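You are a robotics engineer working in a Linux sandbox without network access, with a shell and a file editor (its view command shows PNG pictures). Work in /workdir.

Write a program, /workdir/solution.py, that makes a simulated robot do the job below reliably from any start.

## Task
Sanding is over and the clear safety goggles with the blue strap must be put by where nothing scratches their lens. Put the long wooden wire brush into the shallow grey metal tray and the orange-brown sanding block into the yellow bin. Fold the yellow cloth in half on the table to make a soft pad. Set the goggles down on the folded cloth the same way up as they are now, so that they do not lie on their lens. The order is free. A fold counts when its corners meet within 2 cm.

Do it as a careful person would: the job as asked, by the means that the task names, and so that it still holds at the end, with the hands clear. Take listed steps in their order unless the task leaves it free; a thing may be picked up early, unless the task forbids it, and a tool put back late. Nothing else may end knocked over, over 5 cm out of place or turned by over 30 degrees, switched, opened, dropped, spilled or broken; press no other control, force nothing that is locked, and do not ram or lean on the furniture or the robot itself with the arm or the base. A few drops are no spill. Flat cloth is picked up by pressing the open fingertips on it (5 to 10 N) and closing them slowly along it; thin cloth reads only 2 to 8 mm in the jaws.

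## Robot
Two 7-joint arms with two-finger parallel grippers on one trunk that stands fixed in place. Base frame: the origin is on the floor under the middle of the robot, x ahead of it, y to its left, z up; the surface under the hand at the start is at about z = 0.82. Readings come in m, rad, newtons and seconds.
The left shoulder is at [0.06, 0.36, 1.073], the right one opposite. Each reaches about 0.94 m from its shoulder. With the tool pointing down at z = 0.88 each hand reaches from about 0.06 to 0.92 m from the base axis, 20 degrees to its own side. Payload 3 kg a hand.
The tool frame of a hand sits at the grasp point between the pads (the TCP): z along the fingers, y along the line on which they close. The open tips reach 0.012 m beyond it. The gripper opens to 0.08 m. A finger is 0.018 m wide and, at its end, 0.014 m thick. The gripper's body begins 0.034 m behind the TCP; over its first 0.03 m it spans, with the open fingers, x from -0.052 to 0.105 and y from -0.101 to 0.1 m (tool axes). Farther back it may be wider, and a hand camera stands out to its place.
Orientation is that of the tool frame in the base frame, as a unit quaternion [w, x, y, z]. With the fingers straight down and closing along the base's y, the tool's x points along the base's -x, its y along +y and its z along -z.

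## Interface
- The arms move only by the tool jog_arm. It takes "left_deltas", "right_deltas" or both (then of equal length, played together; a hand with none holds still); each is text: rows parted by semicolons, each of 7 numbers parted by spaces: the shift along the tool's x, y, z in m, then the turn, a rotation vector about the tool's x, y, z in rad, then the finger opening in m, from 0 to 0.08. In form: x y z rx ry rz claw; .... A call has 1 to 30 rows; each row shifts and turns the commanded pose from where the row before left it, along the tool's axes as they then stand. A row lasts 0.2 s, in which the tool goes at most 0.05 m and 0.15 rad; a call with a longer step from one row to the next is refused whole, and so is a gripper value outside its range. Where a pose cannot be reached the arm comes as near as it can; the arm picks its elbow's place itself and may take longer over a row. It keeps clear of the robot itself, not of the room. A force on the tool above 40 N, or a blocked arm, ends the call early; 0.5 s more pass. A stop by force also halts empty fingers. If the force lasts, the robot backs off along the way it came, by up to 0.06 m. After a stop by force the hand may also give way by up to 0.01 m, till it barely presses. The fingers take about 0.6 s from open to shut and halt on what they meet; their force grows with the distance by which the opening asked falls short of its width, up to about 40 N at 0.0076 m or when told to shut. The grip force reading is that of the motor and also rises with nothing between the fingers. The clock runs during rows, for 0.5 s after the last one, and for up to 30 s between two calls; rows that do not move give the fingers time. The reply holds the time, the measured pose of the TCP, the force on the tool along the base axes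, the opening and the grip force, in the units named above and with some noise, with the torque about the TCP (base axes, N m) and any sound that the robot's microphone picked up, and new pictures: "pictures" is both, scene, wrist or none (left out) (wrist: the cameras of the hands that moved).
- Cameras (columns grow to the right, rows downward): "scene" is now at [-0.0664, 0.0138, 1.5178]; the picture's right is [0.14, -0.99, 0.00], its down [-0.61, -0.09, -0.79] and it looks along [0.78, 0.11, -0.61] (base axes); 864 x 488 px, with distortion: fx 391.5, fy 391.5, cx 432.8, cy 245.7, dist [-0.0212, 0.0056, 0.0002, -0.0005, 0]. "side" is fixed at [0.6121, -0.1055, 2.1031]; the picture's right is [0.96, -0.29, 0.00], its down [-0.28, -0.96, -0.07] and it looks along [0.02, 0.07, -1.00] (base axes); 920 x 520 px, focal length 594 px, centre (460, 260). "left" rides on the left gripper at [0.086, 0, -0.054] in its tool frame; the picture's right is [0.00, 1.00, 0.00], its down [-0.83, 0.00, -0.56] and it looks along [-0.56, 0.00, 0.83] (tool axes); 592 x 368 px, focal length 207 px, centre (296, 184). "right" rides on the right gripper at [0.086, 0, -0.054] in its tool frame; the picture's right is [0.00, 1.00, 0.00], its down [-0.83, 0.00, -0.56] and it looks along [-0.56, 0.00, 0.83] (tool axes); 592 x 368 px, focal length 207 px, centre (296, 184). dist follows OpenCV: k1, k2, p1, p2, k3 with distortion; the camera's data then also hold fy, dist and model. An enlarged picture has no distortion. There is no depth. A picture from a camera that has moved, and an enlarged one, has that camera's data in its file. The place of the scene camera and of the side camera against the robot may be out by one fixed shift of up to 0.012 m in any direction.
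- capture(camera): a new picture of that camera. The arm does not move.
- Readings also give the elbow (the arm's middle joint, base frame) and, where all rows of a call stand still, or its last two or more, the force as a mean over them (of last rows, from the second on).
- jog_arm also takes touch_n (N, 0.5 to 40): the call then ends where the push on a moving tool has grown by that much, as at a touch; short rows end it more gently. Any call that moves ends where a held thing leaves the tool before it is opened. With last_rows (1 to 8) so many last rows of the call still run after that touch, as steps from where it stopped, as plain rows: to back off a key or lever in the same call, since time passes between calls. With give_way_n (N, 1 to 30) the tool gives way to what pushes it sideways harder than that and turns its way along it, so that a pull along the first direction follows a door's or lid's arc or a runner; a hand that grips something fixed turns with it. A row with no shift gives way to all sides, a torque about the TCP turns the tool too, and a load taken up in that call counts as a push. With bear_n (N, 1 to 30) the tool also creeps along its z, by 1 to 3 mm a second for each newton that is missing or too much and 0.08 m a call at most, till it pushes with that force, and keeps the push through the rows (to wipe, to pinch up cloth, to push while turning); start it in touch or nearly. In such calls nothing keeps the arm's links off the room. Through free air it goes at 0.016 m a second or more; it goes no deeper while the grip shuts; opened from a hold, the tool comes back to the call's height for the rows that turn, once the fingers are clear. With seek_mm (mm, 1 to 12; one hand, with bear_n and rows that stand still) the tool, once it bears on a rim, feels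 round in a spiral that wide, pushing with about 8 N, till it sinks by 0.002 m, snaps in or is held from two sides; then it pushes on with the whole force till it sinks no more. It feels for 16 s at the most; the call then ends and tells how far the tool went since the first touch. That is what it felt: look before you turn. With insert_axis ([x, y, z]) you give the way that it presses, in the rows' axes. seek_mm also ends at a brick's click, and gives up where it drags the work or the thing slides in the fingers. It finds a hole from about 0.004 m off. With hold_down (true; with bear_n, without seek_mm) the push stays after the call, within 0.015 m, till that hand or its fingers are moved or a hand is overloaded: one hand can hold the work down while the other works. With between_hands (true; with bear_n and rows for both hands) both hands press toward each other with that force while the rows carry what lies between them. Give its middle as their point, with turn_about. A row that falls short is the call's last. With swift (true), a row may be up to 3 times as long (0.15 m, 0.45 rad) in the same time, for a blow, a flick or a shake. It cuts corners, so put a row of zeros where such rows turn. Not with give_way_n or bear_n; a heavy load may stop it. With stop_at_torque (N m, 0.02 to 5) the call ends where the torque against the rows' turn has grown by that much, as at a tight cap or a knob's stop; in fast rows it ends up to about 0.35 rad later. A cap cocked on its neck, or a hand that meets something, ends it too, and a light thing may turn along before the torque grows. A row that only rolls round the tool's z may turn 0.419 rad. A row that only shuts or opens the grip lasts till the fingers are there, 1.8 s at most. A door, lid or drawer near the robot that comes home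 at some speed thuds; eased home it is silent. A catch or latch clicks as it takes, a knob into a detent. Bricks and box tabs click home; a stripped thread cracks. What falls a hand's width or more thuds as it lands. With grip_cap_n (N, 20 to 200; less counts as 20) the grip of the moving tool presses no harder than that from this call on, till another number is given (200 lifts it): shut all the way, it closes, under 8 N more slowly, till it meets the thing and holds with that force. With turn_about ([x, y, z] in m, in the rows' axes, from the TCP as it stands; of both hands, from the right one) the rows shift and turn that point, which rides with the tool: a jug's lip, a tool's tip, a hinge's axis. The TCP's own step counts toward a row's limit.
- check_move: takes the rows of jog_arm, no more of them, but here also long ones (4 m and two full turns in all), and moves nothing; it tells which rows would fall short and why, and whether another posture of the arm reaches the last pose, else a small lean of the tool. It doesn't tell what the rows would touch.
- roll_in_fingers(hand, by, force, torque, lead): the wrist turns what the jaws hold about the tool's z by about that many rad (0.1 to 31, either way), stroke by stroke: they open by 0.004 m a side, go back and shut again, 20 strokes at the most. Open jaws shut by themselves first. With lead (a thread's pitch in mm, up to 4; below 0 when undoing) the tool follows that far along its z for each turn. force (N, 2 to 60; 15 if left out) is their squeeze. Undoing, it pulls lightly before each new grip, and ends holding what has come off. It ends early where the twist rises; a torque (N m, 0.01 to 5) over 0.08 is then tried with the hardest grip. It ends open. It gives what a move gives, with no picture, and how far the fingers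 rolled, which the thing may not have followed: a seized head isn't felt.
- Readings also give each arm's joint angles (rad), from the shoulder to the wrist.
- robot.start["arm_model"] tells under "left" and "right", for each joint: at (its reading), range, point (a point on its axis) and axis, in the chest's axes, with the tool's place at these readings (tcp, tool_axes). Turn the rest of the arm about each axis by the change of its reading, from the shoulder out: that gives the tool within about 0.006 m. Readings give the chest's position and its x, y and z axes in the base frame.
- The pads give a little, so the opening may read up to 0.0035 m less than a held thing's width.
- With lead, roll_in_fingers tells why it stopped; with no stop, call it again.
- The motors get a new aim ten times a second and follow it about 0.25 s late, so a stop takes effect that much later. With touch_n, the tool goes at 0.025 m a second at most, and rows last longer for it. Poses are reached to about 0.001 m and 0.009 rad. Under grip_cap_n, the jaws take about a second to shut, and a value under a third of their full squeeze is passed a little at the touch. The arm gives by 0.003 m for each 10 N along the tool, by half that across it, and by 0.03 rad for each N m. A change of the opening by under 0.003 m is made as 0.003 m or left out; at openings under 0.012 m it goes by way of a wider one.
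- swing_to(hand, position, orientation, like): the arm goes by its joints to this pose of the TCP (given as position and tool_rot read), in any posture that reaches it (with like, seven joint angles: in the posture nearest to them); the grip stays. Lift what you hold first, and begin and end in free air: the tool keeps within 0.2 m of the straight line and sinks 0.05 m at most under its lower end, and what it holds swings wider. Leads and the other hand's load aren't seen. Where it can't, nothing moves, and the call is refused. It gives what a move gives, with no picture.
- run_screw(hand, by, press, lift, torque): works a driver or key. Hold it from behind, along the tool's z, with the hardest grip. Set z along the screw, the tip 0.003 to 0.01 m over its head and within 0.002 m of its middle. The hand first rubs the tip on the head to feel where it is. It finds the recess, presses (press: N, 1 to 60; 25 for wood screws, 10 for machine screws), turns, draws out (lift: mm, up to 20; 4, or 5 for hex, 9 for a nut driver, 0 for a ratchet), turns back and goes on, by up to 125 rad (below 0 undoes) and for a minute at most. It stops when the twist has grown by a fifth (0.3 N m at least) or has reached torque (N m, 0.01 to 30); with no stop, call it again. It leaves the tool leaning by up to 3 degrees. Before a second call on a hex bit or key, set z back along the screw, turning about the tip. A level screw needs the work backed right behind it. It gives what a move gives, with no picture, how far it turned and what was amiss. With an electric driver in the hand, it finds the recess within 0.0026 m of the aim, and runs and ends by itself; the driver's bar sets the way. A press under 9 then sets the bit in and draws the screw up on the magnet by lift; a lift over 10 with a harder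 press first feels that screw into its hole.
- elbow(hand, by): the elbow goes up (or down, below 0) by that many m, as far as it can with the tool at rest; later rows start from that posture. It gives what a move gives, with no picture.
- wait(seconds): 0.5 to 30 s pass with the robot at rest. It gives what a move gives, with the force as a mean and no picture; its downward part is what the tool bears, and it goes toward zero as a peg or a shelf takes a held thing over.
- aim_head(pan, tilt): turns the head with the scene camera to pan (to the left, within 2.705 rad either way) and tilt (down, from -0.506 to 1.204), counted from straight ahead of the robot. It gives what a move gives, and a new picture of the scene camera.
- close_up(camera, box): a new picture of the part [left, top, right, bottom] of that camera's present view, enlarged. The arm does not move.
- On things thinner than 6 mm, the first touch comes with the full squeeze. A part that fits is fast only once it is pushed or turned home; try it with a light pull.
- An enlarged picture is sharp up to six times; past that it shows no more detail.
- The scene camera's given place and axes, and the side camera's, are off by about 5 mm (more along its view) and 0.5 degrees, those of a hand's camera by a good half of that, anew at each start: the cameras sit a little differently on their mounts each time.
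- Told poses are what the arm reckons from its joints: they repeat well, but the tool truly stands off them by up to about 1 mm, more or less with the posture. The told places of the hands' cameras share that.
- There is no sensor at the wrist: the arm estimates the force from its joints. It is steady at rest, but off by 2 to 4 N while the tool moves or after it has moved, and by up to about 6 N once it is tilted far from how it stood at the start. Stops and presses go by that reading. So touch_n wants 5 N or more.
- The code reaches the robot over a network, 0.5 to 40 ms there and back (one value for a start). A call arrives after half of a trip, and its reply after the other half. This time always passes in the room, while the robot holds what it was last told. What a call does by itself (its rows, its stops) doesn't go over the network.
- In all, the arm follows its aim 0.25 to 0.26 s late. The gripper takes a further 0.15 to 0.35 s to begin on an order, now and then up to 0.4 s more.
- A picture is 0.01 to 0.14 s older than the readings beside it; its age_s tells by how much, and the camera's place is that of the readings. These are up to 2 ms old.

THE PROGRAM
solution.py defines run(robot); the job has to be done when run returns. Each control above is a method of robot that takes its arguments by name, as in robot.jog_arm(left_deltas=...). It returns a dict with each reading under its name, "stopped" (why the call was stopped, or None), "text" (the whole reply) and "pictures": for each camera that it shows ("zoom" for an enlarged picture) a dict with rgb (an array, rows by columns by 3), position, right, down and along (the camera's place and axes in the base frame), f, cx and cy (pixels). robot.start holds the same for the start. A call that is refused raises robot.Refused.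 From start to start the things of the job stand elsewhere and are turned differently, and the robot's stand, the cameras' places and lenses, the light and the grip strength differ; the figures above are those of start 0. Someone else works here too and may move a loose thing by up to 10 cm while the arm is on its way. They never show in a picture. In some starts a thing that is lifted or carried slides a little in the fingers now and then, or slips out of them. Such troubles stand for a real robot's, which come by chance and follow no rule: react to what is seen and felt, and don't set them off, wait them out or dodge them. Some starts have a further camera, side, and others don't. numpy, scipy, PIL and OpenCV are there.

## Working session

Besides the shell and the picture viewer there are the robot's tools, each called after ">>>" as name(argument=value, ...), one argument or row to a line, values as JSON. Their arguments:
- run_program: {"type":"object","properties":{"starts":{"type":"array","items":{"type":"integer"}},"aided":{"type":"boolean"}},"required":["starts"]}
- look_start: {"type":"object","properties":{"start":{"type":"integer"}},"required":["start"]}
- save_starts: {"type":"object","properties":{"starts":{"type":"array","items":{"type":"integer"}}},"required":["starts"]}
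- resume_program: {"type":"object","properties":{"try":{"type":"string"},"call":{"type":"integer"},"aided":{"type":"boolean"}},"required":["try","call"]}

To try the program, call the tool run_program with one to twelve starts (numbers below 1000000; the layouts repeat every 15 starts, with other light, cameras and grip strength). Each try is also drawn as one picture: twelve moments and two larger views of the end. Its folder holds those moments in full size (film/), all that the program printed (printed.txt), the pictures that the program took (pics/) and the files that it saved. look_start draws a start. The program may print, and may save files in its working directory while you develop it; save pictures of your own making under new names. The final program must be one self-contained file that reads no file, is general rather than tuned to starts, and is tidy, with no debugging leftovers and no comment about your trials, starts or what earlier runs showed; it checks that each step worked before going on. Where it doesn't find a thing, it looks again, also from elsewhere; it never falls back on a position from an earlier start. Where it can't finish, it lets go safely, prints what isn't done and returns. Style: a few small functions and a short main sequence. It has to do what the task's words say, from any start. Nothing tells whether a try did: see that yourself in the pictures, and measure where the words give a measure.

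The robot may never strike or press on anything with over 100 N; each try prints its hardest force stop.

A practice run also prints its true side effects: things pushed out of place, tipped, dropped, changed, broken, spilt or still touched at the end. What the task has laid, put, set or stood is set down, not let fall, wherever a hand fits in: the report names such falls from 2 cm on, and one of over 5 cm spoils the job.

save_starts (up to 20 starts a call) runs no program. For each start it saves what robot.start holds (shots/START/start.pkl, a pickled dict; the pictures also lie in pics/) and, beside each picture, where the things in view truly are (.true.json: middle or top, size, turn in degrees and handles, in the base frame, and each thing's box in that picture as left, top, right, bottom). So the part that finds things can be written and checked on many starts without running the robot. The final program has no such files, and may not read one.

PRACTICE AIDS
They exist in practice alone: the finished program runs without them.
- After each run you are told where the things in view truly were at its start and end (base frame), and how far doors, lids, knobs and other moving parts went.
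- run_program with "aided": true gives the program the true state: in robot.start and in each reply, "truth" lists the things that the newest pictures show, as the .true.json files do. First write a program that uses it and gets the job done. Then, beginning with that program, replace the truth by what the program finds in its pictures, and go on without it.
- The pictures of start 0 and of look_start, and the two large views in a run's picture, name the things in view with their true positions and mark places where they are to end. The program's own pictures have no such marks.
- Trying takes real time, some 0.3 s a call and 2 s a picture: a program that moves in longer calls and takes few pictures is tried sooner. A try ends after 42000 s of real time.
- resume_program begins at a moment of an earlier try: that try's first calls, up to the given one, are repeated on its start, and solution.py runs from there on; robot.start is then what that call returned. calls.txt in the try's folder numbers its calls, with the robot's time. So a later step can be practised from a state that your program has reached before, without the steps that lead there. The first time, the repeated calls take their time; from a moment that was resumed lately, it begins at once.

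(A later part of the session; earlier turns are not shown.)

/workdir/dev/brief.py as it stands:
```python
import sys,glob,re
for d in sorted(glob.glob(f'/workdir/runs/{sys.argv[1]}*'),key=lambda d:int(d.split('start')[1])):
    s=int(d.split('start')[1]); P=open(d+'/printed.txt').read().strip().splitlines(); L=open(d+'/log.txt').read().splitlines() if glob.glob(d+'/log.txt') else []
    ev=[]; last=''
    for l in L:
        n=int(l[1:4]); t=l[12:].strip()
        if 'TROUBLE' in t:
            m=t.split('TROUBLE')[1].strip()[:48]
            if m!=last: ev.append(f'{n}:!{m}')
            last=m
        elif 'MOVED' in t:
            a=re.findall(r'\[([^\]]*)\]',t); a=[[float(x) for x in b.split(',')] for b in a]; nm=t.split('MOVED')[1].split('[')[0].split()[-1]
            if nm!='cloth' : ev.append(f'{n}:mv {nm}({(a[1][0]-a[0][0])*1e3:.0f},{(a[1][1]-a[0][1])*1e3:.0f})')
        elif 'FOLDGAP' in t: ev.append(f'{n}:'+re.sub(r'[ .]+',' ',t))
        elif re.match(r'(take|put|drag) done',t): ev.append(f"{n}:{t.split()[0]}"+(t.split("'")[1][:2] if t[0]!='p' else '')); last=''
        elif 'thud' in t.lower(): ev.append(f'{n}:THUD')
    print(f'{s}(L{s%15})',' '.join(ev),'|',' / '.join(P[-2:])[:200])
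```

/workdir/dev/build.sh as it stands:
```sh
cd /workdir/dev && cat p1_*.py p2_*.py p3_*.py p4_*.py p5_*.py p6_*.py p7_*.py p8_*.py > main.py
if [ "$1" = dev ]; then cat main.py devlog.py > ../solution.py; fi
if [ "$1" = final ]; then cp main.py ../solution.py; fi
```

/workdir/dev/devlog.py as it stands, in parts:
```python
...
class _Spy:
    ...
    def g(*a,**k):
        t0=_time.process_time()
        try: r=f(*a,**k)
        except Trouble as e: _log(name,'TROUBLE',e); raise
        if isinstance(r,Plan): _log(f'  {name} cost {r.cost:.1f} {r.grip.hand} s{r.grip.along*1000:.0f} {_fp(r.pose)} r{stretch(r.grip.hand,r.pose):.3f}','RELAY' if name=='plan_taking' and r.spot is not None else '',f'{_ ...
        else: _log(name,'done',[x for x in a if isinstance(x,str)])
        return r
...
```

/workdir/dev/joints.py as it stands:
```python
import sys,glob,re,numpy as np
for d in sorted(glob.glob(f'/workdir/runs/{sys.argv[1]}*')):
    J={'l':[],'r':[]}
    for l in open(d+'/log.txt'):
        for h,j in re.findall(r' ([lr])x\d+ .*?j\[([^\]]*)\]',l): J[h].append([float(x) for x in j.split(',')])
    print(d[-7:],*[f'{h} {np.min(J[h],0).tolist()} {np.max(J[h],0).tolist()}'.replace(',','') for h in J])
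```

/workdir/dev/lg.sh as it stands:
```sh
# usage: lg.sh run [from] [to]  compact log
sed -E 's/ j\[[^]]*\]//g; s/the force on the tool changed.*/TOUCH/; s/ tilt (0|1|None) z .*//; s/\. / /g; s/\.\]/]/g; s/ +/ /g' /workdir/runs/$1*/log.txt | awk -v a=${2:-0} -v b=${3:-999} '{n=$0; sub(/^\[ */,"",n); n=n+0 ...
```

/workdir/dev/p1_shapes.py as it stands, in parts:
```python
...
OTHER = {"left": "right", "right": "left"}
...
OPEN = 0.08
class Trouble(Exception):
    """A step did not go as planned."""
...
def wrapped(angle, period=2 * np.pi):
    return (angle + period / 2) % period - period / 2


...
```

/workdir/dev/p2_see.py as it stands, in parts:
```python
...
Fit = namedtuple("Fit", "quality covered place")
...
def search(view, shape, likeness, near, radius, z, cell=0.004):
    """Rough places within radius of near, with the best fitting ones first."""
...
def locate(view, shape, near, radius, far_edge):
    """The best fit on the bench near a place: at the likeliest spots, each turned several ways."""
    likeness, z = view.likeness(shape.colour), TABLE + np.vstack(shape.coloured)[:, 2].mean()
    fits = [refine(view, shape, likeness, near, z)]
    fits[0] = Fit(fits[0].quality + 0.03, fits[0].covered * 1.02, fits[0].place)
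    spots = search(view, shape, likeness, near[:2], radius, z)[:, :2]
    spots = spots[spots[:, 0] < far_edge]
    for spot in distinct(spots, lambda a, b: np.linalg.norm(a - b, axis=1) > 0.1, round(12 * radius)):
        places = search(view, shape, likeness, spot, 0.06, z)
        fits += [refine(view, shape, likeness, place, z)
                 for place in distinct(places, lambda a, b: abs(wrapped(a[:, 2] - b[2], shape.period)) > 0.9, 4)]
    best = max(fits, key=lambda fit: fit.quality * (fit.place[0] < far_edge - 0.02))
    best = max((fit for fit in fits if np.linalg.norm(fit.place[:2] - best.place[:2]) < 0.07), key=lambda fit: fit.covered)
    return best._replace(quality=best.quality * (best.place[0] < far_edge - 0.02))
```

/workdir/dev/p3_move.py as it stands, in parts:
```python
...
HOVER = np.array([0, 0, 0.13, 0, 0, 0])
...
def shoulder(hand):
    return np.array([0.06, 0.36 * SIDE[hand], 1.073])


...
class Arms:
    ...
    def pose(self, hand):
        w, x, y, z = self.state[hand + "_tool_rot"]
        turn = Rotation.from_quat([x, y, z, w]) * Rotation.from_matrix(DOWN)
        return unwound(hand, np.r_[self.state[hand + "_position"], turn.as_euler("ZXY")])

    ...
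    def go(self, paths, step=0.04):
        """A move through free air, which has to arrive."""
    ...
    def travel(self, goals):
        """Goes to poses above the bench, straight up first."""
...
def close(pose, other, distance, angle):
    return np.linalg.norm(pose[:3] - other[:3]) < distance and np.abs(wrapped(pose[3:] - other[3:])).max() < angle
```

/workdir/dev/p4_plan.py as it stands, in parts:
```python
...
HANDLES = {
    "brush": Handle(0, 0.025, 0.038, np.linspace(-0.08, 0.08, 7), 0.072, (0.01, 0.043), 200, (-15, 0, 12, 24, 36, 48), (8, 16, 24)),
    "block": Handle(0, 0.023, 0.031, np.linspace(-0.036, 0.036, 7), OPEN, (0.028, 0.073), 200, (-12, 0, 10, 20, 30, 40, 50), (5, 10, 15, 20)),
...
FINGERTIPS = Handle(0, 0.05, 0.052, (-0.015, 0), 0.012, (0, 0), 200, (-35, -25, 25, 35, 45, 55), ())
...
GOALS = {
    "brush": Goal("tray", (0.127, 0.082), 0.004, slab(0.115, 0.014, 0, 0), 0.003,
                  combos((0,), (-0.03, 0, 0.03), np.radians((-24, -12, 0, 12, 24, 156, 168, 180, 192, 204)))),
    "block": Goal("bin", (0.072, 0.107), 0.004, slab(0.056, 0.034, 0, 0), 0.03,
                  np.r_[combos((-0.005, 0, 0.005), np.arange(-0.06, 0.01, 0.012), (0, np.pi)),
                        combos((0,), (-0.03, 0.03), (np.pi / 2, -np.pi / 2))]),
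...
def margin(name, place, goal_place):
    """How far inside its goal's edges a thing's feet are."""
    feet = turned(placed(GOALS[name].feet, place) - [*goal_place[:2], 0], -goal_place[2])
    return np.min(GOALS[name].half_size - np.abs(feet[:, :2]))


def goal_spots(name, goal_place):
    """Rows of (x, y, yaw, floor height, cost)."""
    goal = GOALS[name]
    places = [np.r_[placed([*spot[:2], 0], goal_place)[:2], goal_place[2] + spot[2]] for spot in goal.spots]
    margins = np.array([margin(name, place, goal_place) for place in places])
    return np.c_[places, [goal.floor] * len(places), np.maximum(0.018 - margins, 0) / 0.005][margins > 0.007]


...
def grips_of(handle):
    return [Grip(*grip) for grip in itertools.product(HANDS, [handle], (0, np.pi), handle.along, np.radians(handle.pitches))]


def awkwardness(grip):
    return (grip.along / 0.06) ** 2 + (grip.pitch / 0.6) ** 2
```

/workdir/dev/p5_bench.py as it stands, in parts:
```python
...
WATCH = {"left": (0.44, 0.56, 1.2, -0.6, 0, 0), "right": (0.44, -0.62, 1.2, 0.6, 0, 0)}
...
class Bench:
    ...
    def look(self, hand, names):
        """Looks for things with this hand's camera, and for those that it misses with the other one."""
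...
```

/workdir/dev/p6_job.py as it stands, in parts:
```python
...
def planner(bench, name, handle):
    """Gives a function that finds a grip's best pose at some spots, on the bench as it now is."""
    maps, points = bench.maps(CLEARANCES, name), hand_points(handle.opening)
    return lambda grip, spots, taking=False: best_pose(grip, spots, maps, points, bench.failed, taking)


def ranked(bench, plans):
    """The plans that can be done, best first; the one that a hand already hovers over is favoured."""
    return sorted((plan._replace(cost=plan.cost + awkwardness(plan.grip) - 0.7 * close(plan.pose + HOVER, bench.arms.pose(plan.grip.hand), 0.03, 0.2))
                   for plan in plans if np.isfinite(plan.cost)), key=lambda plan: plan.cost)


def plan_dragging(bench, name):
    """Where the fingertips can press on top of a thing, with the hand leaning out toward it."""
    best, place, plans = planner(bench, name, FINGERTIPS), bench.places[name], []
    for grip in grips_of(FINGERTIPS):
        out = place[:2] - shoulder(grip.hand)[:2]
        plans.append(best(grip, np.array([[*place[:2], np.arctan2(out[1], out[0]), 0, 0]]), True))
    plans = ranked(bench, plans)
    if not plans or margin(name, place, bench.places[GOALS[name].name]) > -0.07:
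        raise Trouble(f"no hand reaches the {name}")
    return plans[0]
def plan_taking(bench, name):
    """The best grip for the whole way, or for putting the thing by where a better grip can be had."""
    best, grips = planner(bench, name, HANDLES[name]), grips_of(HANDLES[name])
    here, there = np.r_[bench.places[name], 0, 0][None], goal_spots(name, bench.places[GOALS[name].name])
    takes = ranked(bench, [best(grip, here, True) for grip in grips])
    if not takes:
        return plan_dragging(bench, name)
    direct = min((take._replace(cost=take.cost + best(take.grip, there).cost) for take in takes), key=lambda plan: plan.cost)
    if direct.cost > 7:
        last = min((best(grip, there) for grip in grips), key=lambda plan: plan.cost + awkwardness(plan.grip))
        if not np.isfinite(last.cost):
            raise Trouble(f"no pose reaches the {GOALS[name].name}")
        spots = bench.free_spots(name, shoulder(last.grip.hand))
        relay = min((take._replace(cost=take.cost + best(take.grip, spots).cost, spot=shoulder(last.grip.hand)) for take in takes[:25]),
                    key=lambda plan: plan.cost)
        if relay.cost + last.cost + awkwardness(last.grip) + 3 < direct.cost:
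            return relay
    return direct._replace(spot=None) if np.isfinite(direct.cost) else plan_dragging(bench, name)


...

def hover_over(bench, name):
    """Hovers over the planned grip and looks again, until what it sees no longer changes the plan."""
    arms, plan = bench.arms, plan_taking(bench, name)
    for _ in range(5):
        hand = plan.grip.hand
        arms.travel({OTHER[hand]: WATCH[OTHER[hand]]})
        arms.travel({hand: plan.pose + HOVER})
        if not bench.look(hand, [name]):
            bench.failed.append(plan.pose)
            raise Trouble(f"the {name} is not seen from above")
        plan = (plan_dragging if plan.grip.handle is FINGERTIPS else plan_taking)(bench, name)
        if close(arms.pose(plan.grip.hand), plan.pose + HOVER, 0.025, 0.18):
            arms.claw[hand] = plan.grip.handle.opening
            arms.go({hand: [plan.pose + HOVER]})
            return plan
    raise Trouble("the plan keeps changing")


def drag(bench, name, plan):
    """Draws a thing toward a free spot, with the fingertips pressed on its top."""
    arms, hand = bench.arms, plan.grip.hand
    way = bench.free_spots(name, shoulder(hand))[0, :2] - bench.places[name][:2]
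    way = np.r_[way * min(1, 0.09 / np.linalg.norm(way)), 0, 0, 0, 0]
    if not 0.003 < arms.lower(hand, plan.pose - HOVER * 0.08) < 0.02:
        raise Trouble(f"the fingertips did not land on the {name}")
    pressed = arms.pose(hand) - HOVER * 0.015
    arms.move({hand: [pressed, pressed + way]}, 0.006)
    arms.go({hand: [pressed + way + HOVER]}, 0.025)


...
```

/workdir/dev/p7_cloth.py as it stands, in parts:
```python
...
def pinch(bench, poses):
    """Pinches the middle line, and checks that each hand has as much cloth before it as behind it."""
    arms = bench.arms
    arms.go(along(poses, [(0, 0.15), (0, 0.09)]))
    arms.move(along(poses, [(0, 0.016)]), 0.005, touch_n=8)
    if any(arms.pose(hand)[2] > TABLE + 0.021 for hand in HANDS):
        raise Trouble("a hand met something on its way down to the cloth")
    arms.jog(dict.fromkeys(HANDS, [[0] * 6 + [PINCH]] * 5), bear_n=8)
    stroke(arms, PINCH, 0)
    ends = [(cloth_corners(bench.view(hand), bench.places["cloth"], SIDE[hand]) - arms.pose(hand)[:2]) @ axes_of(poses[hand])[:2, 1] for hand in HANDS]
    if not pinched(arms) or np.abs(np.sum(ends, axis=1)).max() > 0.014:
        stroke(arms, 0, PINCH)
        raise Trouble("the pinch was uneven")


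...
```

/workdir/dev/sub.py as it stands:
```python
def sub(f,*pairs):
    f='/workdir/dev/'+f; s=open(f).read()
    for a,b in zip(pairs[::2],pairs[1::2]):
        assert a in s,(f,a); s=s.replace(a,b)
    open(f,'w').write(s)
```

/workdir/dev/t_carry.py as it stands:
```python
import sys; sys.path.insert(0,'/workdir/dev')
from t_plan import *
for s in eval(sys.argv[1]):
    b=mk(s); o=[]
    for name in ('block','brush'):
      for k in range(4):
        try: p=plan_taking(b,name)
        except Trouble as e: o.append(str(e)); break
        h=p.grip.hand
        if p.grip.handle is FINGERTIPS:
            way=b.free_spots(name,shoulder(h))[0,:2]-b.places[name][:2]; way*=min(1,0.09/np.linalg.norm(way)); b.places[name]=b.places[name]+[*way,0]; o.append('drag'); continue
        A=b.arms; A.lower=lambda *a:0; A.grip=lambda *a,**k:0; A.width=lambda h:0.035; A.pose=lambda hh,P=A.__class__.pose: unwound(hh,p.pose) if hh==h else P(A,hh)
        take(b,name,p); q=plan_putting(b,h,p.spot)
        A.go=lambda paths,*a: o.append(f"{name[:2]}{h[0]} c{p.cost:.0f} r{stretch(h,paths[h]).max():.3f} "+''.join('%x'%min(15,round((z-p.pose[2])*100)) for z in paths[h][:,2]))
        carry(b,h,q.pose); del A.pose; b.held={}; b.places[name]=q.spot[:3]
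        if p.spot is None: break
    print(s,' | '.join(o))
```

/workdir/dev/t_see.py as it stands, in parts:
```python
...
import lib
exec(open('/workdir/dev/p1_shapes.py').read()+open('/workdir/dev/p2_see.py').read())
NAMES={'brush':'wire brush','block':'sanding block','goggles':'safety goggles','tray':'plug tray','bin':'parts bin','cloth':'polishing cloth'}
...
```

```bash
cd /workdir; cp -r dev /tmp/dev_015; python3 dev/brief.py 015 | grep '!' | cut -c1-420; python3 dev/joints.py 015 | awk '{print $1,$5,$12,$20,$27}' | tr '\n' ';'; echo; sh dev/lg.sh 015_start35 3 24 | grep "plan_\|fit block\|fit bin" | cut -c1-100; echo; sh dev/lg.sh 015_start34 32 52 | grep -i "plan_\|fit brush\| lx" | cut -c1-112
```

```text
34(L4) 10:takebl 18:put 24:mv brush(13,-74) 26:!the jaws missed the brush 38:takebr 39:!stopped in row 5 (left hand): the held thing lef 52:!the hand met something on its way down to the br 63:takebr 72:put 92:FOLDGAP 7 true [4 4 4 4 ] 99:takego 107:put | All done. / calls 113 t 249.1 cpu 50
36(L6) 10:takebl 17:put 25:takebr 26:!stopped in row 17 (left hand): the held thing le 39:mv brush(-7,-10) 39:takebr 47:put 69:FOLDGAP 1 true [2 7 7 2 ] 76:takego 84:put | All done. / calls 90 t 206.6 cpu 47
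38(L8) 10:takebl 18:put 26:takebr 34:put 48:!the pinch was uneven 69:FOLDGAP 4 true [3 5 5 3 ] 76:takego 84:put | All done. / calls 90 t 199.5 cpu 43
start26 -0.5 0.5 -0.8 0.2;start30 -0.4 0.7 0.1 1.1;start33 -0.8 0.2 -0.0 1.4;start34 -0.5 0.6 -0.2 0.7;start35 -0.4 0.7 -0.8 1.4;start36 -0.4 0.3 -0.4 2.6;start37 -0.6 0.2 -0.4 0.4;start38 -0.4 0.4 -0.3 0.5;
[ 3 2.4] fit bin 0.87 [ 755 -467] -83 err [-11 16] 1
[ 3 2.4] fit bin 0.90 [ 761 -477] -84 err [-5 6] 0
[ 3 2.4] fit block 0.91 [771 53] 129 err [-4 7] 0
[ 3 2.4] fit block 0.75 [779 49] 129 err [4 3] 0
[ 3 2.4] plan_taking cost 1.5 left s12 763 62 843 ypr -51 -12 0 r0.641 RELAY 1.1s
[ 6 27.8] fit block 0.98 [773 52] 128 err [-2 6] -1
[ 6 27.8] plan_taking cost 3.8 right s-24 788 33 847 ypr 128 20 -10 r0.700 0.1s
[ 9 38.1] fit block 0.98 [777 47] 128 err [2 1] -1
[ 9 38.1] plan_taking cost 1.4 left s12 770 56 843 ypr -52 -12 0 r0.649 RELAY 0.8s
[ 12 49.2] fit block 0.99 [773 52] 129 err [-2 6] 0
[ 12 49.2] plan_taking cost 4.7 right s12 765 62 844 ypr -51 0 10 r0.701 0.1s
[ 15 60.0] fit block 0.99 [776 46] 128 err [1 0] -1
[ 15 60.0] plan_taking cost 1.4 left s12 769 56 843 ypr -52 -12 0 r0.648 RELAY 0.9s
[ 18 70.9] fit block 0.99 [773 52] 129 err [-2 6] 0
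[ 18 70.9] plan_taking cost 3.8 right s-24 788 33 847 ypr 129 20 -10 r0.699 0.1s
[ 21 75.4] fit block 0.88 [771 53] 129 err [-4 7] 0
[ 21 75.4] fit block 0.75 [781 51] 132 err [6 5] 3
[ 21 75.4] fit bin 0.87 [ 754 -466] -83 err [-12 17] 1
[ 21 75.4] fit bin 0.91 [ 761 -477] -84 err [-5 6] 0
[ 21 75.4] plan_taking cost 3.6 right s-36 794 25 847 ypr 129 20 -10 r0.700 0.1s
[ 24 87.5] fit block 0.98 [777 46] 129 err [2 0] 0
[ 24 87.5] plan_taking cost 1.4 left s12 770 56 843 ypr -51 -12 0 r0.650 RELAY 1.0s

[ 33 94.5] lx15 851 134 974 ypr 33 -15 -8 w79.9 F[-1, 0, -1] 
[ 34 94.5] fit brush 0.84 [866 136] 32 err [-4 -5] 0
[ 34 94.5] plan_taking cost 0.4 left s-27 843 122 845 ypr 32 -15 -8 r0.680 0.1s
[ 35 96.3] lx2 844 122 976 ypr 32 -15 -8 w71.8 F[1, 2, -2] 
[ 36 101.6] lx24 844 123 865 ypr 32 -15 -8 w71.8 F[1, -1, 0] {'touch_n': 8} 
[ 37 104.5] lx12 844 122 844 ypr 32 -15 -8 w71.8 F[0, 0, 1] {'touch_n': 5} 
[ 38 106.0] lx2 844 122 844 ypr 32 -15 -8 w28.5 F[0, 0, 1] {'grip_cap_n': 200} 
[ 38 106.0] plan_putting cost 0.4 left s-27 603 -227 848 ypr -66 -15 0 r0.665 0.0s
[ 39 107.5] lx20 810 100 872 ypr 24 -15 -7 w0.0 F[1, 0, 0] stopped in row 5 (left hand): the held thing left the
[ 40 108.4] lx2 811 102 873 ypr 25 -15 -7 w0.0 F[0, 0, 0] 
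[ 41 110.1] lx2 811 102 873 ypr 25 -15 -7 w79.5 F[0, 0, 0] 
[ 42 112.0] lx7 810 102 1004 ypr 25 -15 -7 w79.5 F[0, 0, -1] 
[ 43 115.9] lx13 441 239 1221 ypr -0 -10 -0 w79.5 F[0, 1, -1] | rx13 460 -270 1221 ypr 0 -10 0 w79.9 F[-1, 0, 0]
[ 45 115.9] fit brush 0.38 [869 87] 13 err [-10 -19] 2 tilt 85 z [0.818, 0.849]
[ 45 115.9] fit BRUSH 0.58 [870 95] 9 err [ -9 -11] -2 tilt 85 z [0.818, 0.849]
[ 45 115.9] fit BRUSH 0.61 [874 96] 14 err [ -5 -10] 3 tilt 85 z [0.818, 0.849]
[ 45 115.9] plan_taking cost 1.3 left s-27 848 90 845 ypr 14 -15 -8 r0.691 0.1s
[ 47 126.7] lx15 848 92 974 ypr 14 -15 -8 w79.5 F[0, 1, 0] 
[ 48 126.7] fit brush 0.39 [857 86] 13 err [-22 -20] 2 tilt 85 z [0.818, 0.849]
[ 48 126.7] fit BRUSH 0.82 [878 92] 11 err [ -1 -14] 0 tilt 85 z [0.818, 0.849]
[ 48 126.7] plan_taking cost 1.0 left s-27 852 87 845 ypr 11 -15 -8 r0.696 0.1s
[ 49 128.7] lx2 852 87 975 ypr 11 -15 -8 w71.4 F[0, 0, 0] 
[ 50 134.0] lx24 853 86 864 ypr 11 -15 -8 w71.4 F[0, 0, 0] {'touch_n': 8} 
[ 51 135.3] lx11 853 86 863 ypr 11 -15 -8 w71.4 F[0, 1, 1] {'touch_n': 5} stopped in row 4 (left hand): TOUCH
[ 52 136.7] lx10 853 86 863 ypr 11 -15 -8 w71.4 F[0, 0, 0] {'touch_n': 8} stopped in row 5 (left hand): TOUCH
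```

```bash
cd /workdir; sh dev/lg.sh 015_start38 39 66 | grep -v "view\|fit " | sed -E 's/ ypr [-0-9]+ [-0-9]+ [-0-9]+//g; s/\{[^}]*\}//' | cut -c1-110; for r in runs/015*/log.txt; do grep -A8 "grip_cap_n': 200}" $r | grep -A8 "bear_n': 8, " | grep -o "w[0-9.]* F" | head -4 | tr -d 'F\n'; echo -n "; "; done
```

```text
[ 39 107.3] lx15 500 241 977 w60.3 F[-1, 1, -1] | rx15 492 32 979 w60.0 F[0, -2, -1] 
[ 40 107.3] corners [[641.0, 256.0], [376.0, 263.0]] err [[5.0, 0.0], [3.0, 0.0]]
[ 41 107.3] corners [[629.0, -5.0], [361.0, 4.0]] err [[-3.0, -0.0], [-8.0, 2.0]]
[ 42 108.8] lx4 508 235 911 w60.3 F[0, 0, 0] | rx4 498 24 910 w60.0 F[-1, -1, 0] 
[ 43 112.5] lx16 508 235 836 w60.3 F[-1, -1, 1] | rx16 497 25 838 w60.0 F[1, -1, 0]  
[ 44 114.0] lx5 508 235 834 w60.3 F[-3, 1, 9] | rx5 498 26 834 w60.0 F[1, -1, 7]  
[ 45 116.8] lx11 508 234 834 w3.2 F[-2, -2, 8] | rx11 498 27 834 w3.2 F[0, 0, 8]  
[ 46 116.8] corners [[621.0, 256.0], [438.0, 269.0]] err [[8.0, 0.0], [3.0, 1.0]]
[ 47 116.8] corners [[608.0, -1.0], [381.0, 18.0]] err [[4.0, 4.0], [-14.0, 6.0]]
[ 48 119.7] lx11 508 234 834 w58.9 F[0, 1, 8] | rx11 498 27 834 w59.7 F[1, -1, 10]  
[ 48 119.7] pinch TROUBLE the pinch was uneven
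[ 49 121.6] lx7 508 236 962 w59.7 F[-1, 0, -1] 
[ 50 123.5] rx7 497 26 960 w60.3 F[0, -1, -2] 
[ 50 123.5] let_go done []
[ 51 127.3] lx16 441 240 1220 w59.7 F[0, 1, -1] | rx16 461 -272 1219 w60.3 F[1, 0, 0] 
[ 54 134.3] lx15 501 242 977 w59.7 F[0, 0, 0] | rx15 492 33 977 w60.3 F[1, 0, 1] 
[ 55 134.3] corners [[639.0, 258.0], [383.0, 268.0]] err [[4.0, 4.0], [5.0, 4.0]]
[ 56 134.3] corners [[628.0, -4.0], [361.0, 7.0]] err [[-3.0, -1.0], [-7.0, 0.0]]
[ 57 135.8] lx4 510 238 911 w59.7 F[-1, 1, 1] | rx4 497 27 910 w60.3 F[0, 0, 0] 
[ 58 139.5] lx16 510 238 838 w59.7 F[-1, 0, 2] | rx16 497 26 837 w60.3 F[1, -1, 0]  
[ 59 141.8] lx5 511 238 834 w59.7 F[-2, 0, 9] | rx5 498 27 834 w59.7 F[0, -1, 8]  
[ 60 144.6] lx11 511 238 834 w5.5 F[-2, 2, 7] | rx11 498 27 834 w4.6 F[-1, -1, 9]  
[ 61 144.6] corners [[619.0, 258.0], [407.0, 266.0]] err [[8.0, 1.0], [3.0, 2.0]]
[ 62 144.6] corners [[610.0, 0.0], [384.0, 10.0]] err [[5.0, 4.0], [-13.0, 5.0]]
[ 62 144.6] pinch done []
[ 63 148.8] ** MOVED polishing cloth [0.501, 0.133, 0.822] -> [0.394, 0.14, 0.901] None None
[ 63 148.8] lx18 399 246 963 w2.6 F[1, 0, -2] | rx18 386 34 962 w2.6 F[1, 0, -2] 
[ 64 149.8] lx2 399 246 963 w2.6 F[1, 0, -2] | rx2 386 34 962 w2.6 F[1, 0, -2] 
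[ 65 155.1] ** MOVED polishing cloth [0.393, 0.14, 0.9] -> [0.548, 0.13, 0.825] None None
[ 65 155.1] lx24 600 234 845 w2.6 F[-2, -2, 1] | rx24 587 20 846 w2.6 F[1, 1, 0] 
[ 66 156.7] lx2 600 234 845 w49.9 F[-1, -1, 0] | rx2 587 20 846 w49.9 F[1, 0, 1] 
w4.2 w4.4 w2.8 w2.8 ; w2.5 w2.5 w2.5 w2.5 ; w2.6 w3.1 w2.6 w2.9 ; w2.6 w2.6 w2.6 w2.6 ; w2.6 w2.6 w2.6 w2.6 ; w2.3 w2.5 w2.3 w2.5 ; w2.7 w3.1 w2.7 w3.1 ; w3.2 w3.2 w58.9 w59.7 ; 
```

```bash
cd /workdir/dev; python3 - <<'EOF'
from sub import sub
sub('p4_plan.py','np.linspace(-0.08, 0.08, 7), 0.072,','np.linspace(-0.08, 0.08, 7), OPEN,')
sub('p2_see.py','''    return best._replace(quality=best.quality * (best.place[0] < far_edge - 0.02))''','''    x, y, yaw = best.place
    return Fit(best.quality * (x < far_edge - 0.02), best.covered, np.array([x, y, near[2] + wrapped(yaw - near[2], shape.period)]))''')
sub('p6_job.py','''def ranked(bench, plans):
    """The plans that can be done, best first; the one that a hand already hovers over is favoured."""
    return sorted((plan._replace(cost=plan.cost + awkwardness(plan.grip) - 0.7 * close(plan.pose + HOVER, bench.arms.pose(plan.grip.hand), 0.03, 0.2))
                   for plan in plans if np.isfinite(plan.cost)), key=lambda plan: plan.cost)


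def plan_dragging(bench, name):
    """Where the fingertips can press on top of a thing, with the hand leaning out toward it."""
    best, place, plans = planner(bench, name, FINGERTIPS), bench.places[name], []
    for grip in grips_of(FINGERTIPS):
        out = place[:2] - shoulder(grip.hand)[:2]
        plans.append(best(grip, np.array([[*place[:2], np.arctan2(out[1], out[0]), 0, 0]]), True))
    plans = ranked(bench, plans)
    if not plans or margin(name, place, bench.places[GOALS[name].name]) > -0.07:
''','''def ways_to_take(bench, name, grips):
    """The plans for those of the grips that can be had, best first. Mere fingertips lean out toward the thing."""
    best, (x, y, yaw), plans = planner(bench, name, grips[0].handle), bench.places[name], []
    for grip in grips:
        out = (x, y) - shoulder(grip.hand)[:2]
        plan = best(grip, np.array([[x, y, np.arctan2(out[1], out[0]) if grip.handle is FINGERTIPS else yaw, 0, 0]]), True)
        plans.append(plan._replace(cost=plan.cost + awkwardness(grip)))
    return sorted((plan for plan in plans if np.isfinite(plan.cost)), key=lambda plan: plan.cost)


def plan_dragging(bench, name):
    plans = ways_to_take(bench, name, grips_of(FINGERTIPS))
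    if not plans or margin(name, bench.places[name], bench.places[GOALS[name].name]) > -0.07:
''','''    here, there = np.r_[bench.places[name], 0, 0][None], goal_spots(name, bench.places[GOALS[name].name])
    takes = ranked(bench, [best(grip, here, True) for grip in grips])
''','''    takes, there = ways_to_take(bench, name, grips), goal_spots(name, bench.places[GOALS[name].name])
''')
s=open('p6_job.py').read()
a=s.index('def hover_over(bench'); b=s.index('def drag(bench')
s=s[:a]+'''def hover_over(bench, name):
    """Hovers over the planned grip and looks again, until what it sees no longer changes the plan."""
    arms, plan = bench.arms, plan_taking(bench, name)
    for _ in range(4):
        hand = plan.grip.hand
        arms.travel({OTHER[hand]: WATCH[OTHER[hand]]})
        arms.travel({hand: plan.pose + HOVER})
        if not bench.look(hand, [name]):
            bench.failed.append(plan.pose)
            raise Trouble(f"the {name} is not seen from above")
        for same in ways_to_take(bench, name, [plan.grip]):
            if close(same.pose, plan.pose, 0.025, 0.3):
                arms.claw[hand] = plan.grip.handle.opening
                arms.go({hand: [same.pose + HOVER]})
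                return plan._replace(pose=same.pose)
        plan = plan_taking(bench, name)
    raise Trouble("the plan keeps changing")


'''+s[b:]
open('p6_job.py','w').write(s)
EOF
sh build.sh dev; python3 t_carry.py 'range(15)' | sed -E 's/ r0\.[0-9]* [0-9a-f]*//g' | tr '\n' ';'; cat > pinches.py <<'EOF'
import sys,glob,re,json,numpy as np
o=[]
for pat in sys.argv[1:]:
  for d in sorted(glob.glob(f'/workdir/runs/{pat}*')):
    L=open(d+'/log.txt').read().splitlines()
    for i,l in enumerate(L):
        if "'bear_n': 8, 'grip" in l and i+4<len(L):
            C=[x for x in L[i+1:i+7] if 'corners' in x][:2]
            if len(C)<2 or float(re.search(r' w([0-9.]+)',l)[1])>20: continue
            X=[float(x) for x in re.findall(r'[lr]x\d+ (\d+)',l)]; r=[]
            for c,x in zip(C,X):
                m,e=[np.array(json.loads(t)) for t in c.split('corners')[1].split('err')]; r.append(f'{m[:,0].sum()-2*x:.0f}/{(m-e)[:,0].sum()-2*x:.0f}')
            nxt=' '.join(L[i+1:i+22]); g=re.search(r'FOLDGAP (\S+) true \[(.*?)\]',nxt) if 'pinch done' in ' '.join(L[i+1:i+8]) else None
            o.append(f"{d.split('start')[1]}: {' '.join(r)} -> {g and (g[1]+'/'+str(max(float(x) for x in g[2].split()))[:-2])}")
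print('; '.join(o))
EOF
echo; python3 pinches.py 014 015
```

```text
0 blr c6 | brl c4;1 blr c6 | brl c7;2 blr c1 | brl c4;3 blr c7 | brl c1;4 blr c2 | brl c1;5 blr c4 | brl c1;6 blr c3 | brl c3;7 blr c1 | brl c0;8 blr c1 | brl c0;9 blr c3 | brl c1;10 blr c1 | brl c0;11 blr c4 | blr c11 | brr c4;12 blr c1 | brl c2;13 drag | blr c6 | brl c3;14 blr c1 | brl c4;
26: 3/1 3/3 -> 6/5; 30: 0/-1 8/3 -> 6/7; 31: -1/0 10/1 -> 4/7; 32: 0/-1 4/7 -> -3/5; 26: 3/1 2/0 -> 4/4; 30: -2/-1 7/4 -> 4/6; 33: 0/1 5/4 -> 8/7; 34: -4/3 5/6 -> 7/4; 35: 2/-1 5/6 -> 3/6; 36: -2/1 4/4 -> 1/7; 37: -3/-1 5/7 -> 0/6; 38: 43/32 -7/3 -> None; 38: 4/-7 -2/6 -> 4/5
```

```bash
cd /workdir/dev; sed -i 's/np.abs(np.sum(ends, axis=1)).max() > 0.014/np.abs(np.sum(ends, axis=1)).max() > 0.016/' p7_cloth.py; sh build.sh dev; python3 -c "import main"
```

```text
(no output)
```

>>> run_program(
  starts=[39,40,42,43,44,45,46,47,50,56],
  aided=true,
)

```text
start 39: the program ran to its end; ended at 252 s after 110 calls; force stops 0; side effects: none; picture: runs/016_start39/film.png
truly, at the start (base frame, m): wire brush middle [0.825, 0.185, 0.839], turned -8.0 degrees; silver plug tray top [0.571, -0.25, 0.824], turned 90.0 degrees; sanding block middle [0.789, 0.005, 0.837], turned 106.0 degrees; parts bin middle [0.796, -0.286, 0.87], turned -7.0 degrees; polishing cloth middle [0.499, 0.081, 0.821], its own corners [[0.632, -0.055, 0.821], [0.636, 0.205, 0.821], [0.373, 0.212, 0.821], [0.369, -0.048, 0.821]], 100% lying open; body repair table top top [0.61, -0.15, 0.82], turned 90.0 degrees; safety goggles middle [0.582, 0.337, 0.857], turned 168.0 degrees; felt pad middle [0.8, 0.48, 0.84], turned -180.0 degrees
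truly, at the end (base frame, m): wire brush middle [0.566, -0.252, 0.843], turned -114.0 degrees; silver plug tray top [0.571, -0.25, 0.824], turned 90.0 degrees; sanding block middle [0.793, -0.293, 0.845], turned -7.0 degrees; parts bin middle [0.796, -0.286, 0.87], turned -7.0 degrees; polishing cloth middle [0.548, 0.081, 0.822], its own corners [[0.487, -0.053, 0.821], [0.489, 0.208, 0.821], [0.489, 0.209, 0.823], [0.491, -0.049, 0.823]], 56% lying open; body repair table top top [0.61, -0.15, 0.82], turned 90.0 degrees; safety goggles middle [0.547, 0.078, 0.86], turned 3.0 degrees; plug tray middle [0.571, -0.25, 0.837], turned 90.0 degrees
block: the hand met something on its way down to the block
brush: the brush slipped out
All done.
calls 110 t 248.4 cpu 47

start 40: the program ran to its end; ended at 165 s after 75 calls; force stops 0; side effects: none; picture: runs/016_start40/film.png
truly, at the start (base frame, m): wire brush middle [0.708, 0.034, 0.839], turned 92.0 degrees; silver plug tray top [0.45, -0.234, 0.824], turned 90.0 degrees; sanding block middle [0.656, -0.23, 0.837], turned 134.0 degrees; parts bin middle [0.826, -0.421, 0.87], turned -3.0 degrees; polishing cloth middle [0.499, 0.132, 0.821], its own corners [[0.632, -0.005, 0.821], [0.636, 0.256, 0.821], [0.373, 0.263, 0.821], [0.369, 0.002, 0.821]], 100% lying open; body repair table top top [0.61, -0.1, 0.82], turned 90.0 degrees; safety goggles middle [0.52, 0.484, 0.857], turned -177.0 degrees; plug tray middle [0.45, -0.234, 0.837], turned 90.0 degrees
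truly, at the end (base frame, m): wire brush middle [0.456, -0.239, 0.843], turned 66.0 degrees; silver plug tray top [0.45, -0.234, 0.824], turned 90.0 degrees; sanding block middle [0.828, -0.435, 0.846], turned 179.0 degrees; parts bin middle [0.826, -0.421, 0.87], turned -3.0 degrees; polishing cloth middle [0.554, 0.132, 0.822], its own corners [[0.493, -0.002, 0.821], [0.495, 0.259, 0.821], [0.494, 0.26, 0.823], [0.497, 0.002, 0.823]], 56% lying open; body repair table top top [0.61, -0.1, 0.82], turned 90.0 degrees; safety goggles middle [0.559, 0.133, 0.859], turned 3.0 degrees; plug tray middle [0.45, -0.234, 0.837], turned 90.0 degrees
All done.
calls 75 t 161.2 cpu 33

start 42: the program ran to its end; ended at 164 s after 75 calls; force stops 0; side effects: none; picture: runs/016_start42/film.png
truly, at the start (base frame, m): wire brush middle [0.869, 0.199, 0.839], turned 98.0 degrees; silver plug tray top [0.5, -0.2, 0.824], turned 90.0 degrees; sanding block middle [0.774, 0.001, 0.837], turned -120.0 degrees; parts bin middle [0.731, -0.334, 0.87], turned -114.0 degrees; polishing cloth middle [0.499, 0.131, 0.821], its own corners [[0.632, -0.005, 0.821], [0.636, 0.255, 0.821], [0.373, 0.262, 0.821], [0.369, 0.002, 0.821]], 100% lying open; body repair table top top [0.61, -0.1, 0.82], turned 90.0 degrees; safety goggles middle [0.518, 0.402, 0.857], turned 141.0 degrees; plug tray middle [0.5, -0.2, 0.837], turned 90.0 degrees; wheel weight middle [0.67, -0.257, 0.827], turned -103.0 degrees
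truly, at the end (base frame, m): wire brush middle [0.497, -0.201, 0.843], turned 90.0 degrees; silver plug tray top [0.5, -0.2, 0.824], turned 90.0 degrees; sanding block middle [0.713, -0.33, 0.846], turned -111.0 degrees; parts bin middle [0.731, -0.334, 0.87], turned -114.0 degrees; polishing cloth middle [0.55, 0.133, 0.822], its own corners [[0.486, 0.001, 0.821], [0.494, 0.261, 0.821], [0.493, 0.262, 0.823], [0.49, 0.004, 0.823]], 53% lying open; body repair table top top [0.61, -0.1, 0.82], turned 90.0 degrees; safety goggles middle [0.551, 0.133, 0.86], turned -4.0 degrees; plug tray middle [0.5, -0.2, 0.837], turned 90.0 degrees; wheel weight middle [0.655, -0.307, 0.827], turned -101.0 degrees; wheel weight middle [0.67, -0.257, 0.827], turned -103.0 degrees
All done.
calls 75 t 159.9 cpu 32

start 43: the program ran to its end; ended at 195 s after 85 calls; force stops 0; side effects: none; picture: runs/016_start43/film.png
truly, at the start (base frame, m): wire brush middle [0.868, 0.239, 0.839], turned -14.0 degrees; silver plug tray top [0.5, -0.394, 0.824], turned 90.0 degrees; sanding block middle [0.908, -0.081, 0.837], turned -57.0 degrees; parts bin middle [0.88, -0.427, 0.87], turned 75.0 degrees; polishing cloth middle [0.549, -0.018, 0.821], its own corners [[0.682, -0.155, 0.821], [0.686, 0.106, 0.821], [0.423, 0.113, 0.821], [0.419, -0.148, 0.821]], 100% lying open; body repair table top top [0.66, -0.25, 0.82], turned 90.0 degrees; safety goggles middle [0.556, 0.281, 0.857], turned 139.0 degrees; plug tray middle [0.5, -0.394, 0.837], turned 90.0 degrees; felt pad middle [0.85, 0.38, 0.84], turned -180.0 degrees
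truly, at the end (base frame, m): wire brush middle [0.504, -0.397, 0.843], turned -90.0 degrees; silver plug tray top [0.5, -0.394, 0.824], turned 90.0 degrees; sanding block middle [0.902, -0.435, 0.847], turned 76.0 degrees; parts bin middle [0.88, -0.427, 0.87], turned 75.0 degrees; polishing cloth middle [0.603, -0.018, 0.822], its own corners [[0.539, -0.15, 0.821], [0.546, 0.111, 0.821], [0.545, 0.11, 0.823], [0.542, -0.147, 0.823]], 58% lying open; body repair table top top [0.66, -0.25, 0.82], turned 90.0 degrees; safety goggles middle [0.606, -0.017, 0.859], turned -3.0 degrees; plug tray middle [0.5, -0.394, 0.837], turned 90.0 degrees
All done.
calls 85 t 190.8 cpu 32

start 44: the program ran to its end; ended at 225 s after 101 calls; force stops 0; side effects: none; picture: runs/016_start44/film.png
truly, at the start (base frame, m): wire brush middle [0.892, 0.08, 0.839], turned -159.0 degrees; silver plug tray top [0.559, -0.35, 0.824], turned 90.0 degrees; sanding block middle [0.741, -0.166, 0.837], turned -83.0 degrees; parts bin middle [0.829, -0.418, 0.87], turned 156.0 degrees; polishing cloth middle [0.549, -0.019, 0.821], its own corners [[0.682, -0.155, 0.821], [0.686, 0.105, 0.821], [0.423, 0.112, 0.821], [0.419, -0.148, 0.821]], 100% lying open; body repair table top top [0.66, -0.25, 0.82], turned 90.0 degrees; safety goggles middle [0.521, 0.272, 0.857], turned -148.0 degrees; plug tray middle [0.559, -0.35, 0.837], turned 90.0 degrees
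truly, at the end (base frame, m): wire brush middle [0.562, -0.348, 0.843], turned 66.0 degrees; silver plug tray top [0.559, -0.35, 0.824], turned 90.0 degrees; sanding block middle [0.837, -0.4, 0.847], turned -25.0 degrees; parts bin middle [0.829, -0.418, 0.87], turned 156.0 degrees; polishing cloth middle [0.581, -0.054, 0.822], its own corners [[0.487, -0.167, 0.821], [0.556, 0.084, 0.821], [0.555, 0.084, 0.823], [0.492, -0.166, 0.823]], 56% lying open; body repair table top top [0.66, -0.25, 0.82], turned 90.0 degrees; safety goggles middle [0.583, -0.054, 0.86], turned -13.0 degrees; plug tray middle [0.559, -0.35, 0.837], turned 90.0 degrees
brush: the jaws missed the brush
brush: stopped in row 16 (left hand): the held thing left the tool; the commanded pose is now the measured one
All done.
calls 101 t 221.4 cpu 44

start 45: the program ran to its end; ended at 209 s after 93 calls; force stops 0; side effects: none; picture: runs/016_start45/film.png
truly, at the start (base frame, m): wire brush middle [0.852, 0.223, 0.839], turned 51.0 degrees; silver plug tray top [0.644, -0.3, 0.824], turned 90.0 degrees; sanding block middle [0.88, -0.091, 0.837], turned -30.0 degrees; parts bin middle [0.896, -0.365, 0.87], turned -157.0 degrees; polishing cloth middle [0.599, 0.032, 0.821], its own corners [[0.732, -0.105, 0.821], [0.736, 0.156, 0.821], [0.473, 0.163, 0.821], [0.469, -0.098, 0.821]], 100% lying open; body repair table top top [0.71, -0.2, 0.82], turned 90.0 degrees; safety goggles middle [0.609, 0.33, 0.857], turned 111.0 degrees; plug tray middle [0.644, -0.3, 0.837], turned 90.0 degrees; wheel weight middle [0.86, -0.293, 0.827], turned -145.0 degrees; wheel weight middle [0.905, -0.267, 0.827], turned -146.0 degrees; wheel weight middle [0.881, -0.33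, 0.827], turned -156.0 degrees
truly, at the end (base frame, m): wire brush middle [0.644, -0.302, 0.843], turned -90.0 degrees; silver plug tray top [0.644, -0.3, 0.824], turned 90.0 degrees; sanding block middle [0.888, -0.347, 0.847], turned 21.0 degrees; parts bin middle [0.896, -0.365, 0.87], turned -157.0 degrees; polishing cloth middle [0.648, 0.029, 0.822], its own corners [[0.584, -0.103, 0.821], [0.591, 0.157, 0.821], [0.592, 0.157, 0.823], [0.588, -0.1, 0.823]], 56% lying open; body repair table top top [0.71, -0.2, 0.82], turned 90.0 degrees; safety goggles middle [0.649, 0.029, 0.859], turned -2.0 degrees; plug tray middle [0.644, -0.3, 0.837], turned 90.0 degrees
truly, parts that move: diagnostic station print button slides from 0 (shut) to 5 (open) mm: -0 at the start, -0 to -0 on the way, -0 at the end
All done.
calls 93 t 204.4 cpu 35

start 46: the program ran to its end; ended at 164 s after 74 calls; force stops 0; side effects: none; picture: runs/016_start46/film.png
truly, at the start (base frame, m): wire brush middle [0.892, 0.23, 0.839], turned -37.0 degrees; silver plug tray top [0.665, -0.3, 0.824], turned 90.0 degrees; sanding block middle [0.83, 0.042, 0.837], turned 47.0 degrees; parts bin middle [0.888, -0.324, 0.87], turned 28.0 degrees; polishing cloth middle [0.599, 0.032, 0.821], its own corners [[0.732, -0.105, 0.821], [0.736, 0.156, 0.821], [0.473, 0.163, 0.821], [0.469, -0.098, 0.821]], 100% lying open; body repair table top top [0.71, -0.2, 0.82], turned 90.0 degrees; safety goggles middle [0.661, 0.373, 0.857], turned -26.0 degrees; plug tray middle [0.665, -0.3, 0.837], turned 90.0 degrees; wheel weight middle [0.866, -0.381, 0.827], turned 16.0 degrees; wheel weight middle [0.906, -0.357, 0.827], turned 29.0 degrees
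truly, at the end (base frame, m): wire brush middle [0.668, -0.305, 0.843], turned -90.0 degrees; silver plug tray top [0.665, -0.3, 0.824], turned 90.0 degrees; sanding block middle [0.9, -0.334, 0.846], turned 29.0 degrees; parts bin middle [0.888, -0.324, 0.87], turned 28.0 degrees; polishing cloth middle [0.651, 0.032, 0.822], its own corners [[0.59, -0.102, 0.821], [0.59, 0.158, 0.821], [0.589, 0.159, 0.823], [0.595, -0.099, 0.823]], 56% lying open; body repair table top top [0.71, -0.2, 0.82], turned 90.0 degrees; safety goggles middle [0.651, 0.032, 0.86], turned 4.0 degrees; plug tray middle [0.665, -0.3, 0.837], turned 90.0 degrees
All done.
calls 74 t 159.7 cpu 33

start 47: the program ran to its end; ended at 163 s after 75 calls; force stops 0; side effects: none; picture: runs/016_start47/film.png
truly, at the start (base frame, m): wire brush middle [0.834, 0.076, 0.839], turned -35.0 degrees; silver plug tray top [0.527, -0.4, 0.824], turned 90.0 degrees; sanding block middle [0.744, -0.091, 0.837], turned 70.0 degrees; parts bin middle [0.756, -0.341, 0.87], turned -137.0 degrees; polishing cloth middle [0.499, -0.068, 0.821], its own corners [[0.632, -0.205, 0.821], [0.636, 0.056, 0.821], [0.373, 0.063, 0.821], [0.369, -0.198, 0.821]], 100% lying open; body repair table top top [0.61, -0.3, 0.82], turned 90.0 degrees; safety goggles middle [0.538, 0.246, 0.857], turned -113.0 degrees; wheel weight middle [0.697, -0.286, 0.827], turned -125.0 degrees; wheel weight middle [0.731, -0.246, 0.827], turned -126.0 degrees; wheel weight middle [0.73, -0.313, 0.827], turned -136.0 degrees; wheel weight middle [0.762, -0.28, 0.827], turned -148.0 degrees; plug tray middle [0.527, -0.4, 0.837], turned 90.0 degrees; felt pad middle [0.8, 0.33, 0.84], turned -180.0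 degrees
truly, at the end (base frame, m): wire brush middle [0.528, -0.398, 0.843], turned -90.0 degrees; silver plug tray top [0.527, -0.4, 0.824], turned 90.0 degrees; sanding block middle [0.738, -0.327, 0.847], turned 45.0 degrees; parts bin middle [0.756, -0.341, 0.87], turned -137.0 degrees; polishing cloth middle [0.551, -0.072, 0.822], its own corners [[0.489, -0.205, 0.821], [0.492, 0.056, 0.821], [0.491, 0.055, 0.822], [0.492, -0.202, 0.823]], 56% lying open; body repair table top top [0.61, -0.3, 0.82], turned 90.0 degrees; safety goggles middle [0.551, -0.073, 0.86], turned 1.0 degrees; plug tray middle [0.527, -0.4, 0.837], turned 90.0 degrees
All done.
calls 75 t 159.0 cpu 34

start 50: the program ran to its end; ended at 198 s after 89 calls; force stops 0; side effects: none; picture: runs/016_start50/film.png
truly, at the start (base frame, m): wire brush middle [0.815, 0.205, 0.839], turned 26.0 degrees; silver plug tray top [0.57, -0.25, 0.824], turned 90.0 degrees; sanding block middle [0.775, 0.046, 0.837], turned -51.0 degrees; parts bin middle [0.766, -0.483, 0.87], turned -84.0 degrees; polishing cloth middle [0.549, 0.081, 0.821], its own corners [[0.682, -0.055, 0.821], [0.686, 0.205, 0.821], [0.423, 0.212, 0.821], [0.419, -0.048, 0.821]], 100% lying open; body repair table top top [0.66, -0.15, 0.82], turned 90.0 degrees; safety goggles middle [0.455, 0.379, 0.857], turned 147.0 degrees; plug tray middle [0.57, -0.25, 0.837], turned 90.0 degrees
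truly, at the end (base frame, m): wire brush middle [0.574, -0.245, 0.843], turned -66.0 degrees; silver plug tray top [0.57, -0.25, 0.824], turned 90.0 degrees; sanding block middle [0.743, -0.485, 0.847], turned -85.0 degrees; parts bin middle [0.766, -0.483, 0.87], turned -84.0 degrees; polishing cloth middle [0.597, 0.08, 0.822], its own corners [[0.531, -0.05, 0.821], [0.541, 0.21, 0.821], [0.541, 0.209, 0.823], [0.535, -0.049, 0.823]], 56% lying open; body repair table top top [0.66, -0.15, 0.82], turned 90.0 degrees; safety goggles middle [0.597, 0.083, 0.86], turned -5.0 degrees; plug tray middle [0.57, -0.25, 0.837], turned 90.0 degrees
truly, parts that move: diagnostic station print button slides from 0 (shut) to 5 (open) mm: -0 at the start, -0 to -0 on the way, -0 at the end
All done.
calls 89 t 193.8 cpu 34

start 56: the program ran to its end; ended at 215 s after 93 calls; force stops 0; side effects: none; picture: runs/016_start56/film.png
truly, at the start (base frame, m): wire brush middle [0.891, 0.019, 0.839], turned -163.0 degrees; silver plug tray top [0.686, -0.4, 0.824], turned 90.0 degrees; sanding block middle [0.926, -0.196, 0.837], turned -177.0 degrees; parts bin middle [0.898, -0.417, 0.87], turned 92.0 degrees; polishing cloth middle [0.599, -0.069, 0.821], its own corners [[0.732, -0.205, 0.821], [0.736, 0.055, 0.821], [0.473, 0.062, 0.821], [0.469, -0.198, 0.821]], 100% lying open; body repair table top top [0.71, -0.3, 0.82], turned 90.0 degrees; safety goggles middle [0.64, 0.264, 0.857], turned -12.0 degrees; plug tray middle [0.686, -0.4, 0.837], turned 90.0 degrees
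truly, at the end (base frame, m): wire brush middle [0.686, -0.392, 0.843], turned 90.0 degrees; silver plug tray top [0.686, -0.4, 0.824], turned 90.0 degrees; sanding block middle [0.927, -0.416, 0.848], turned 94.0 degrees; parts bin middle [0.898, -0.416, 0.87], turned 92.0 degrees; polishing cloth middle [0.651, -0.071, 0.822], its own corners [[0.583, -0.202, 0.821], [0.596, 0.059, 0.821], [0.596, 0.057, 0.823], [0.588, -0.199, 0.823]], 57% lying open; body repair table top top [0.71, -0.3, 0.82], turned 90.0 degrees; safety goggles middle [0.65, -0.072, 0.859], turned 177.0 degrees
All done.
calls 93 t 210.4 cpu 42
```

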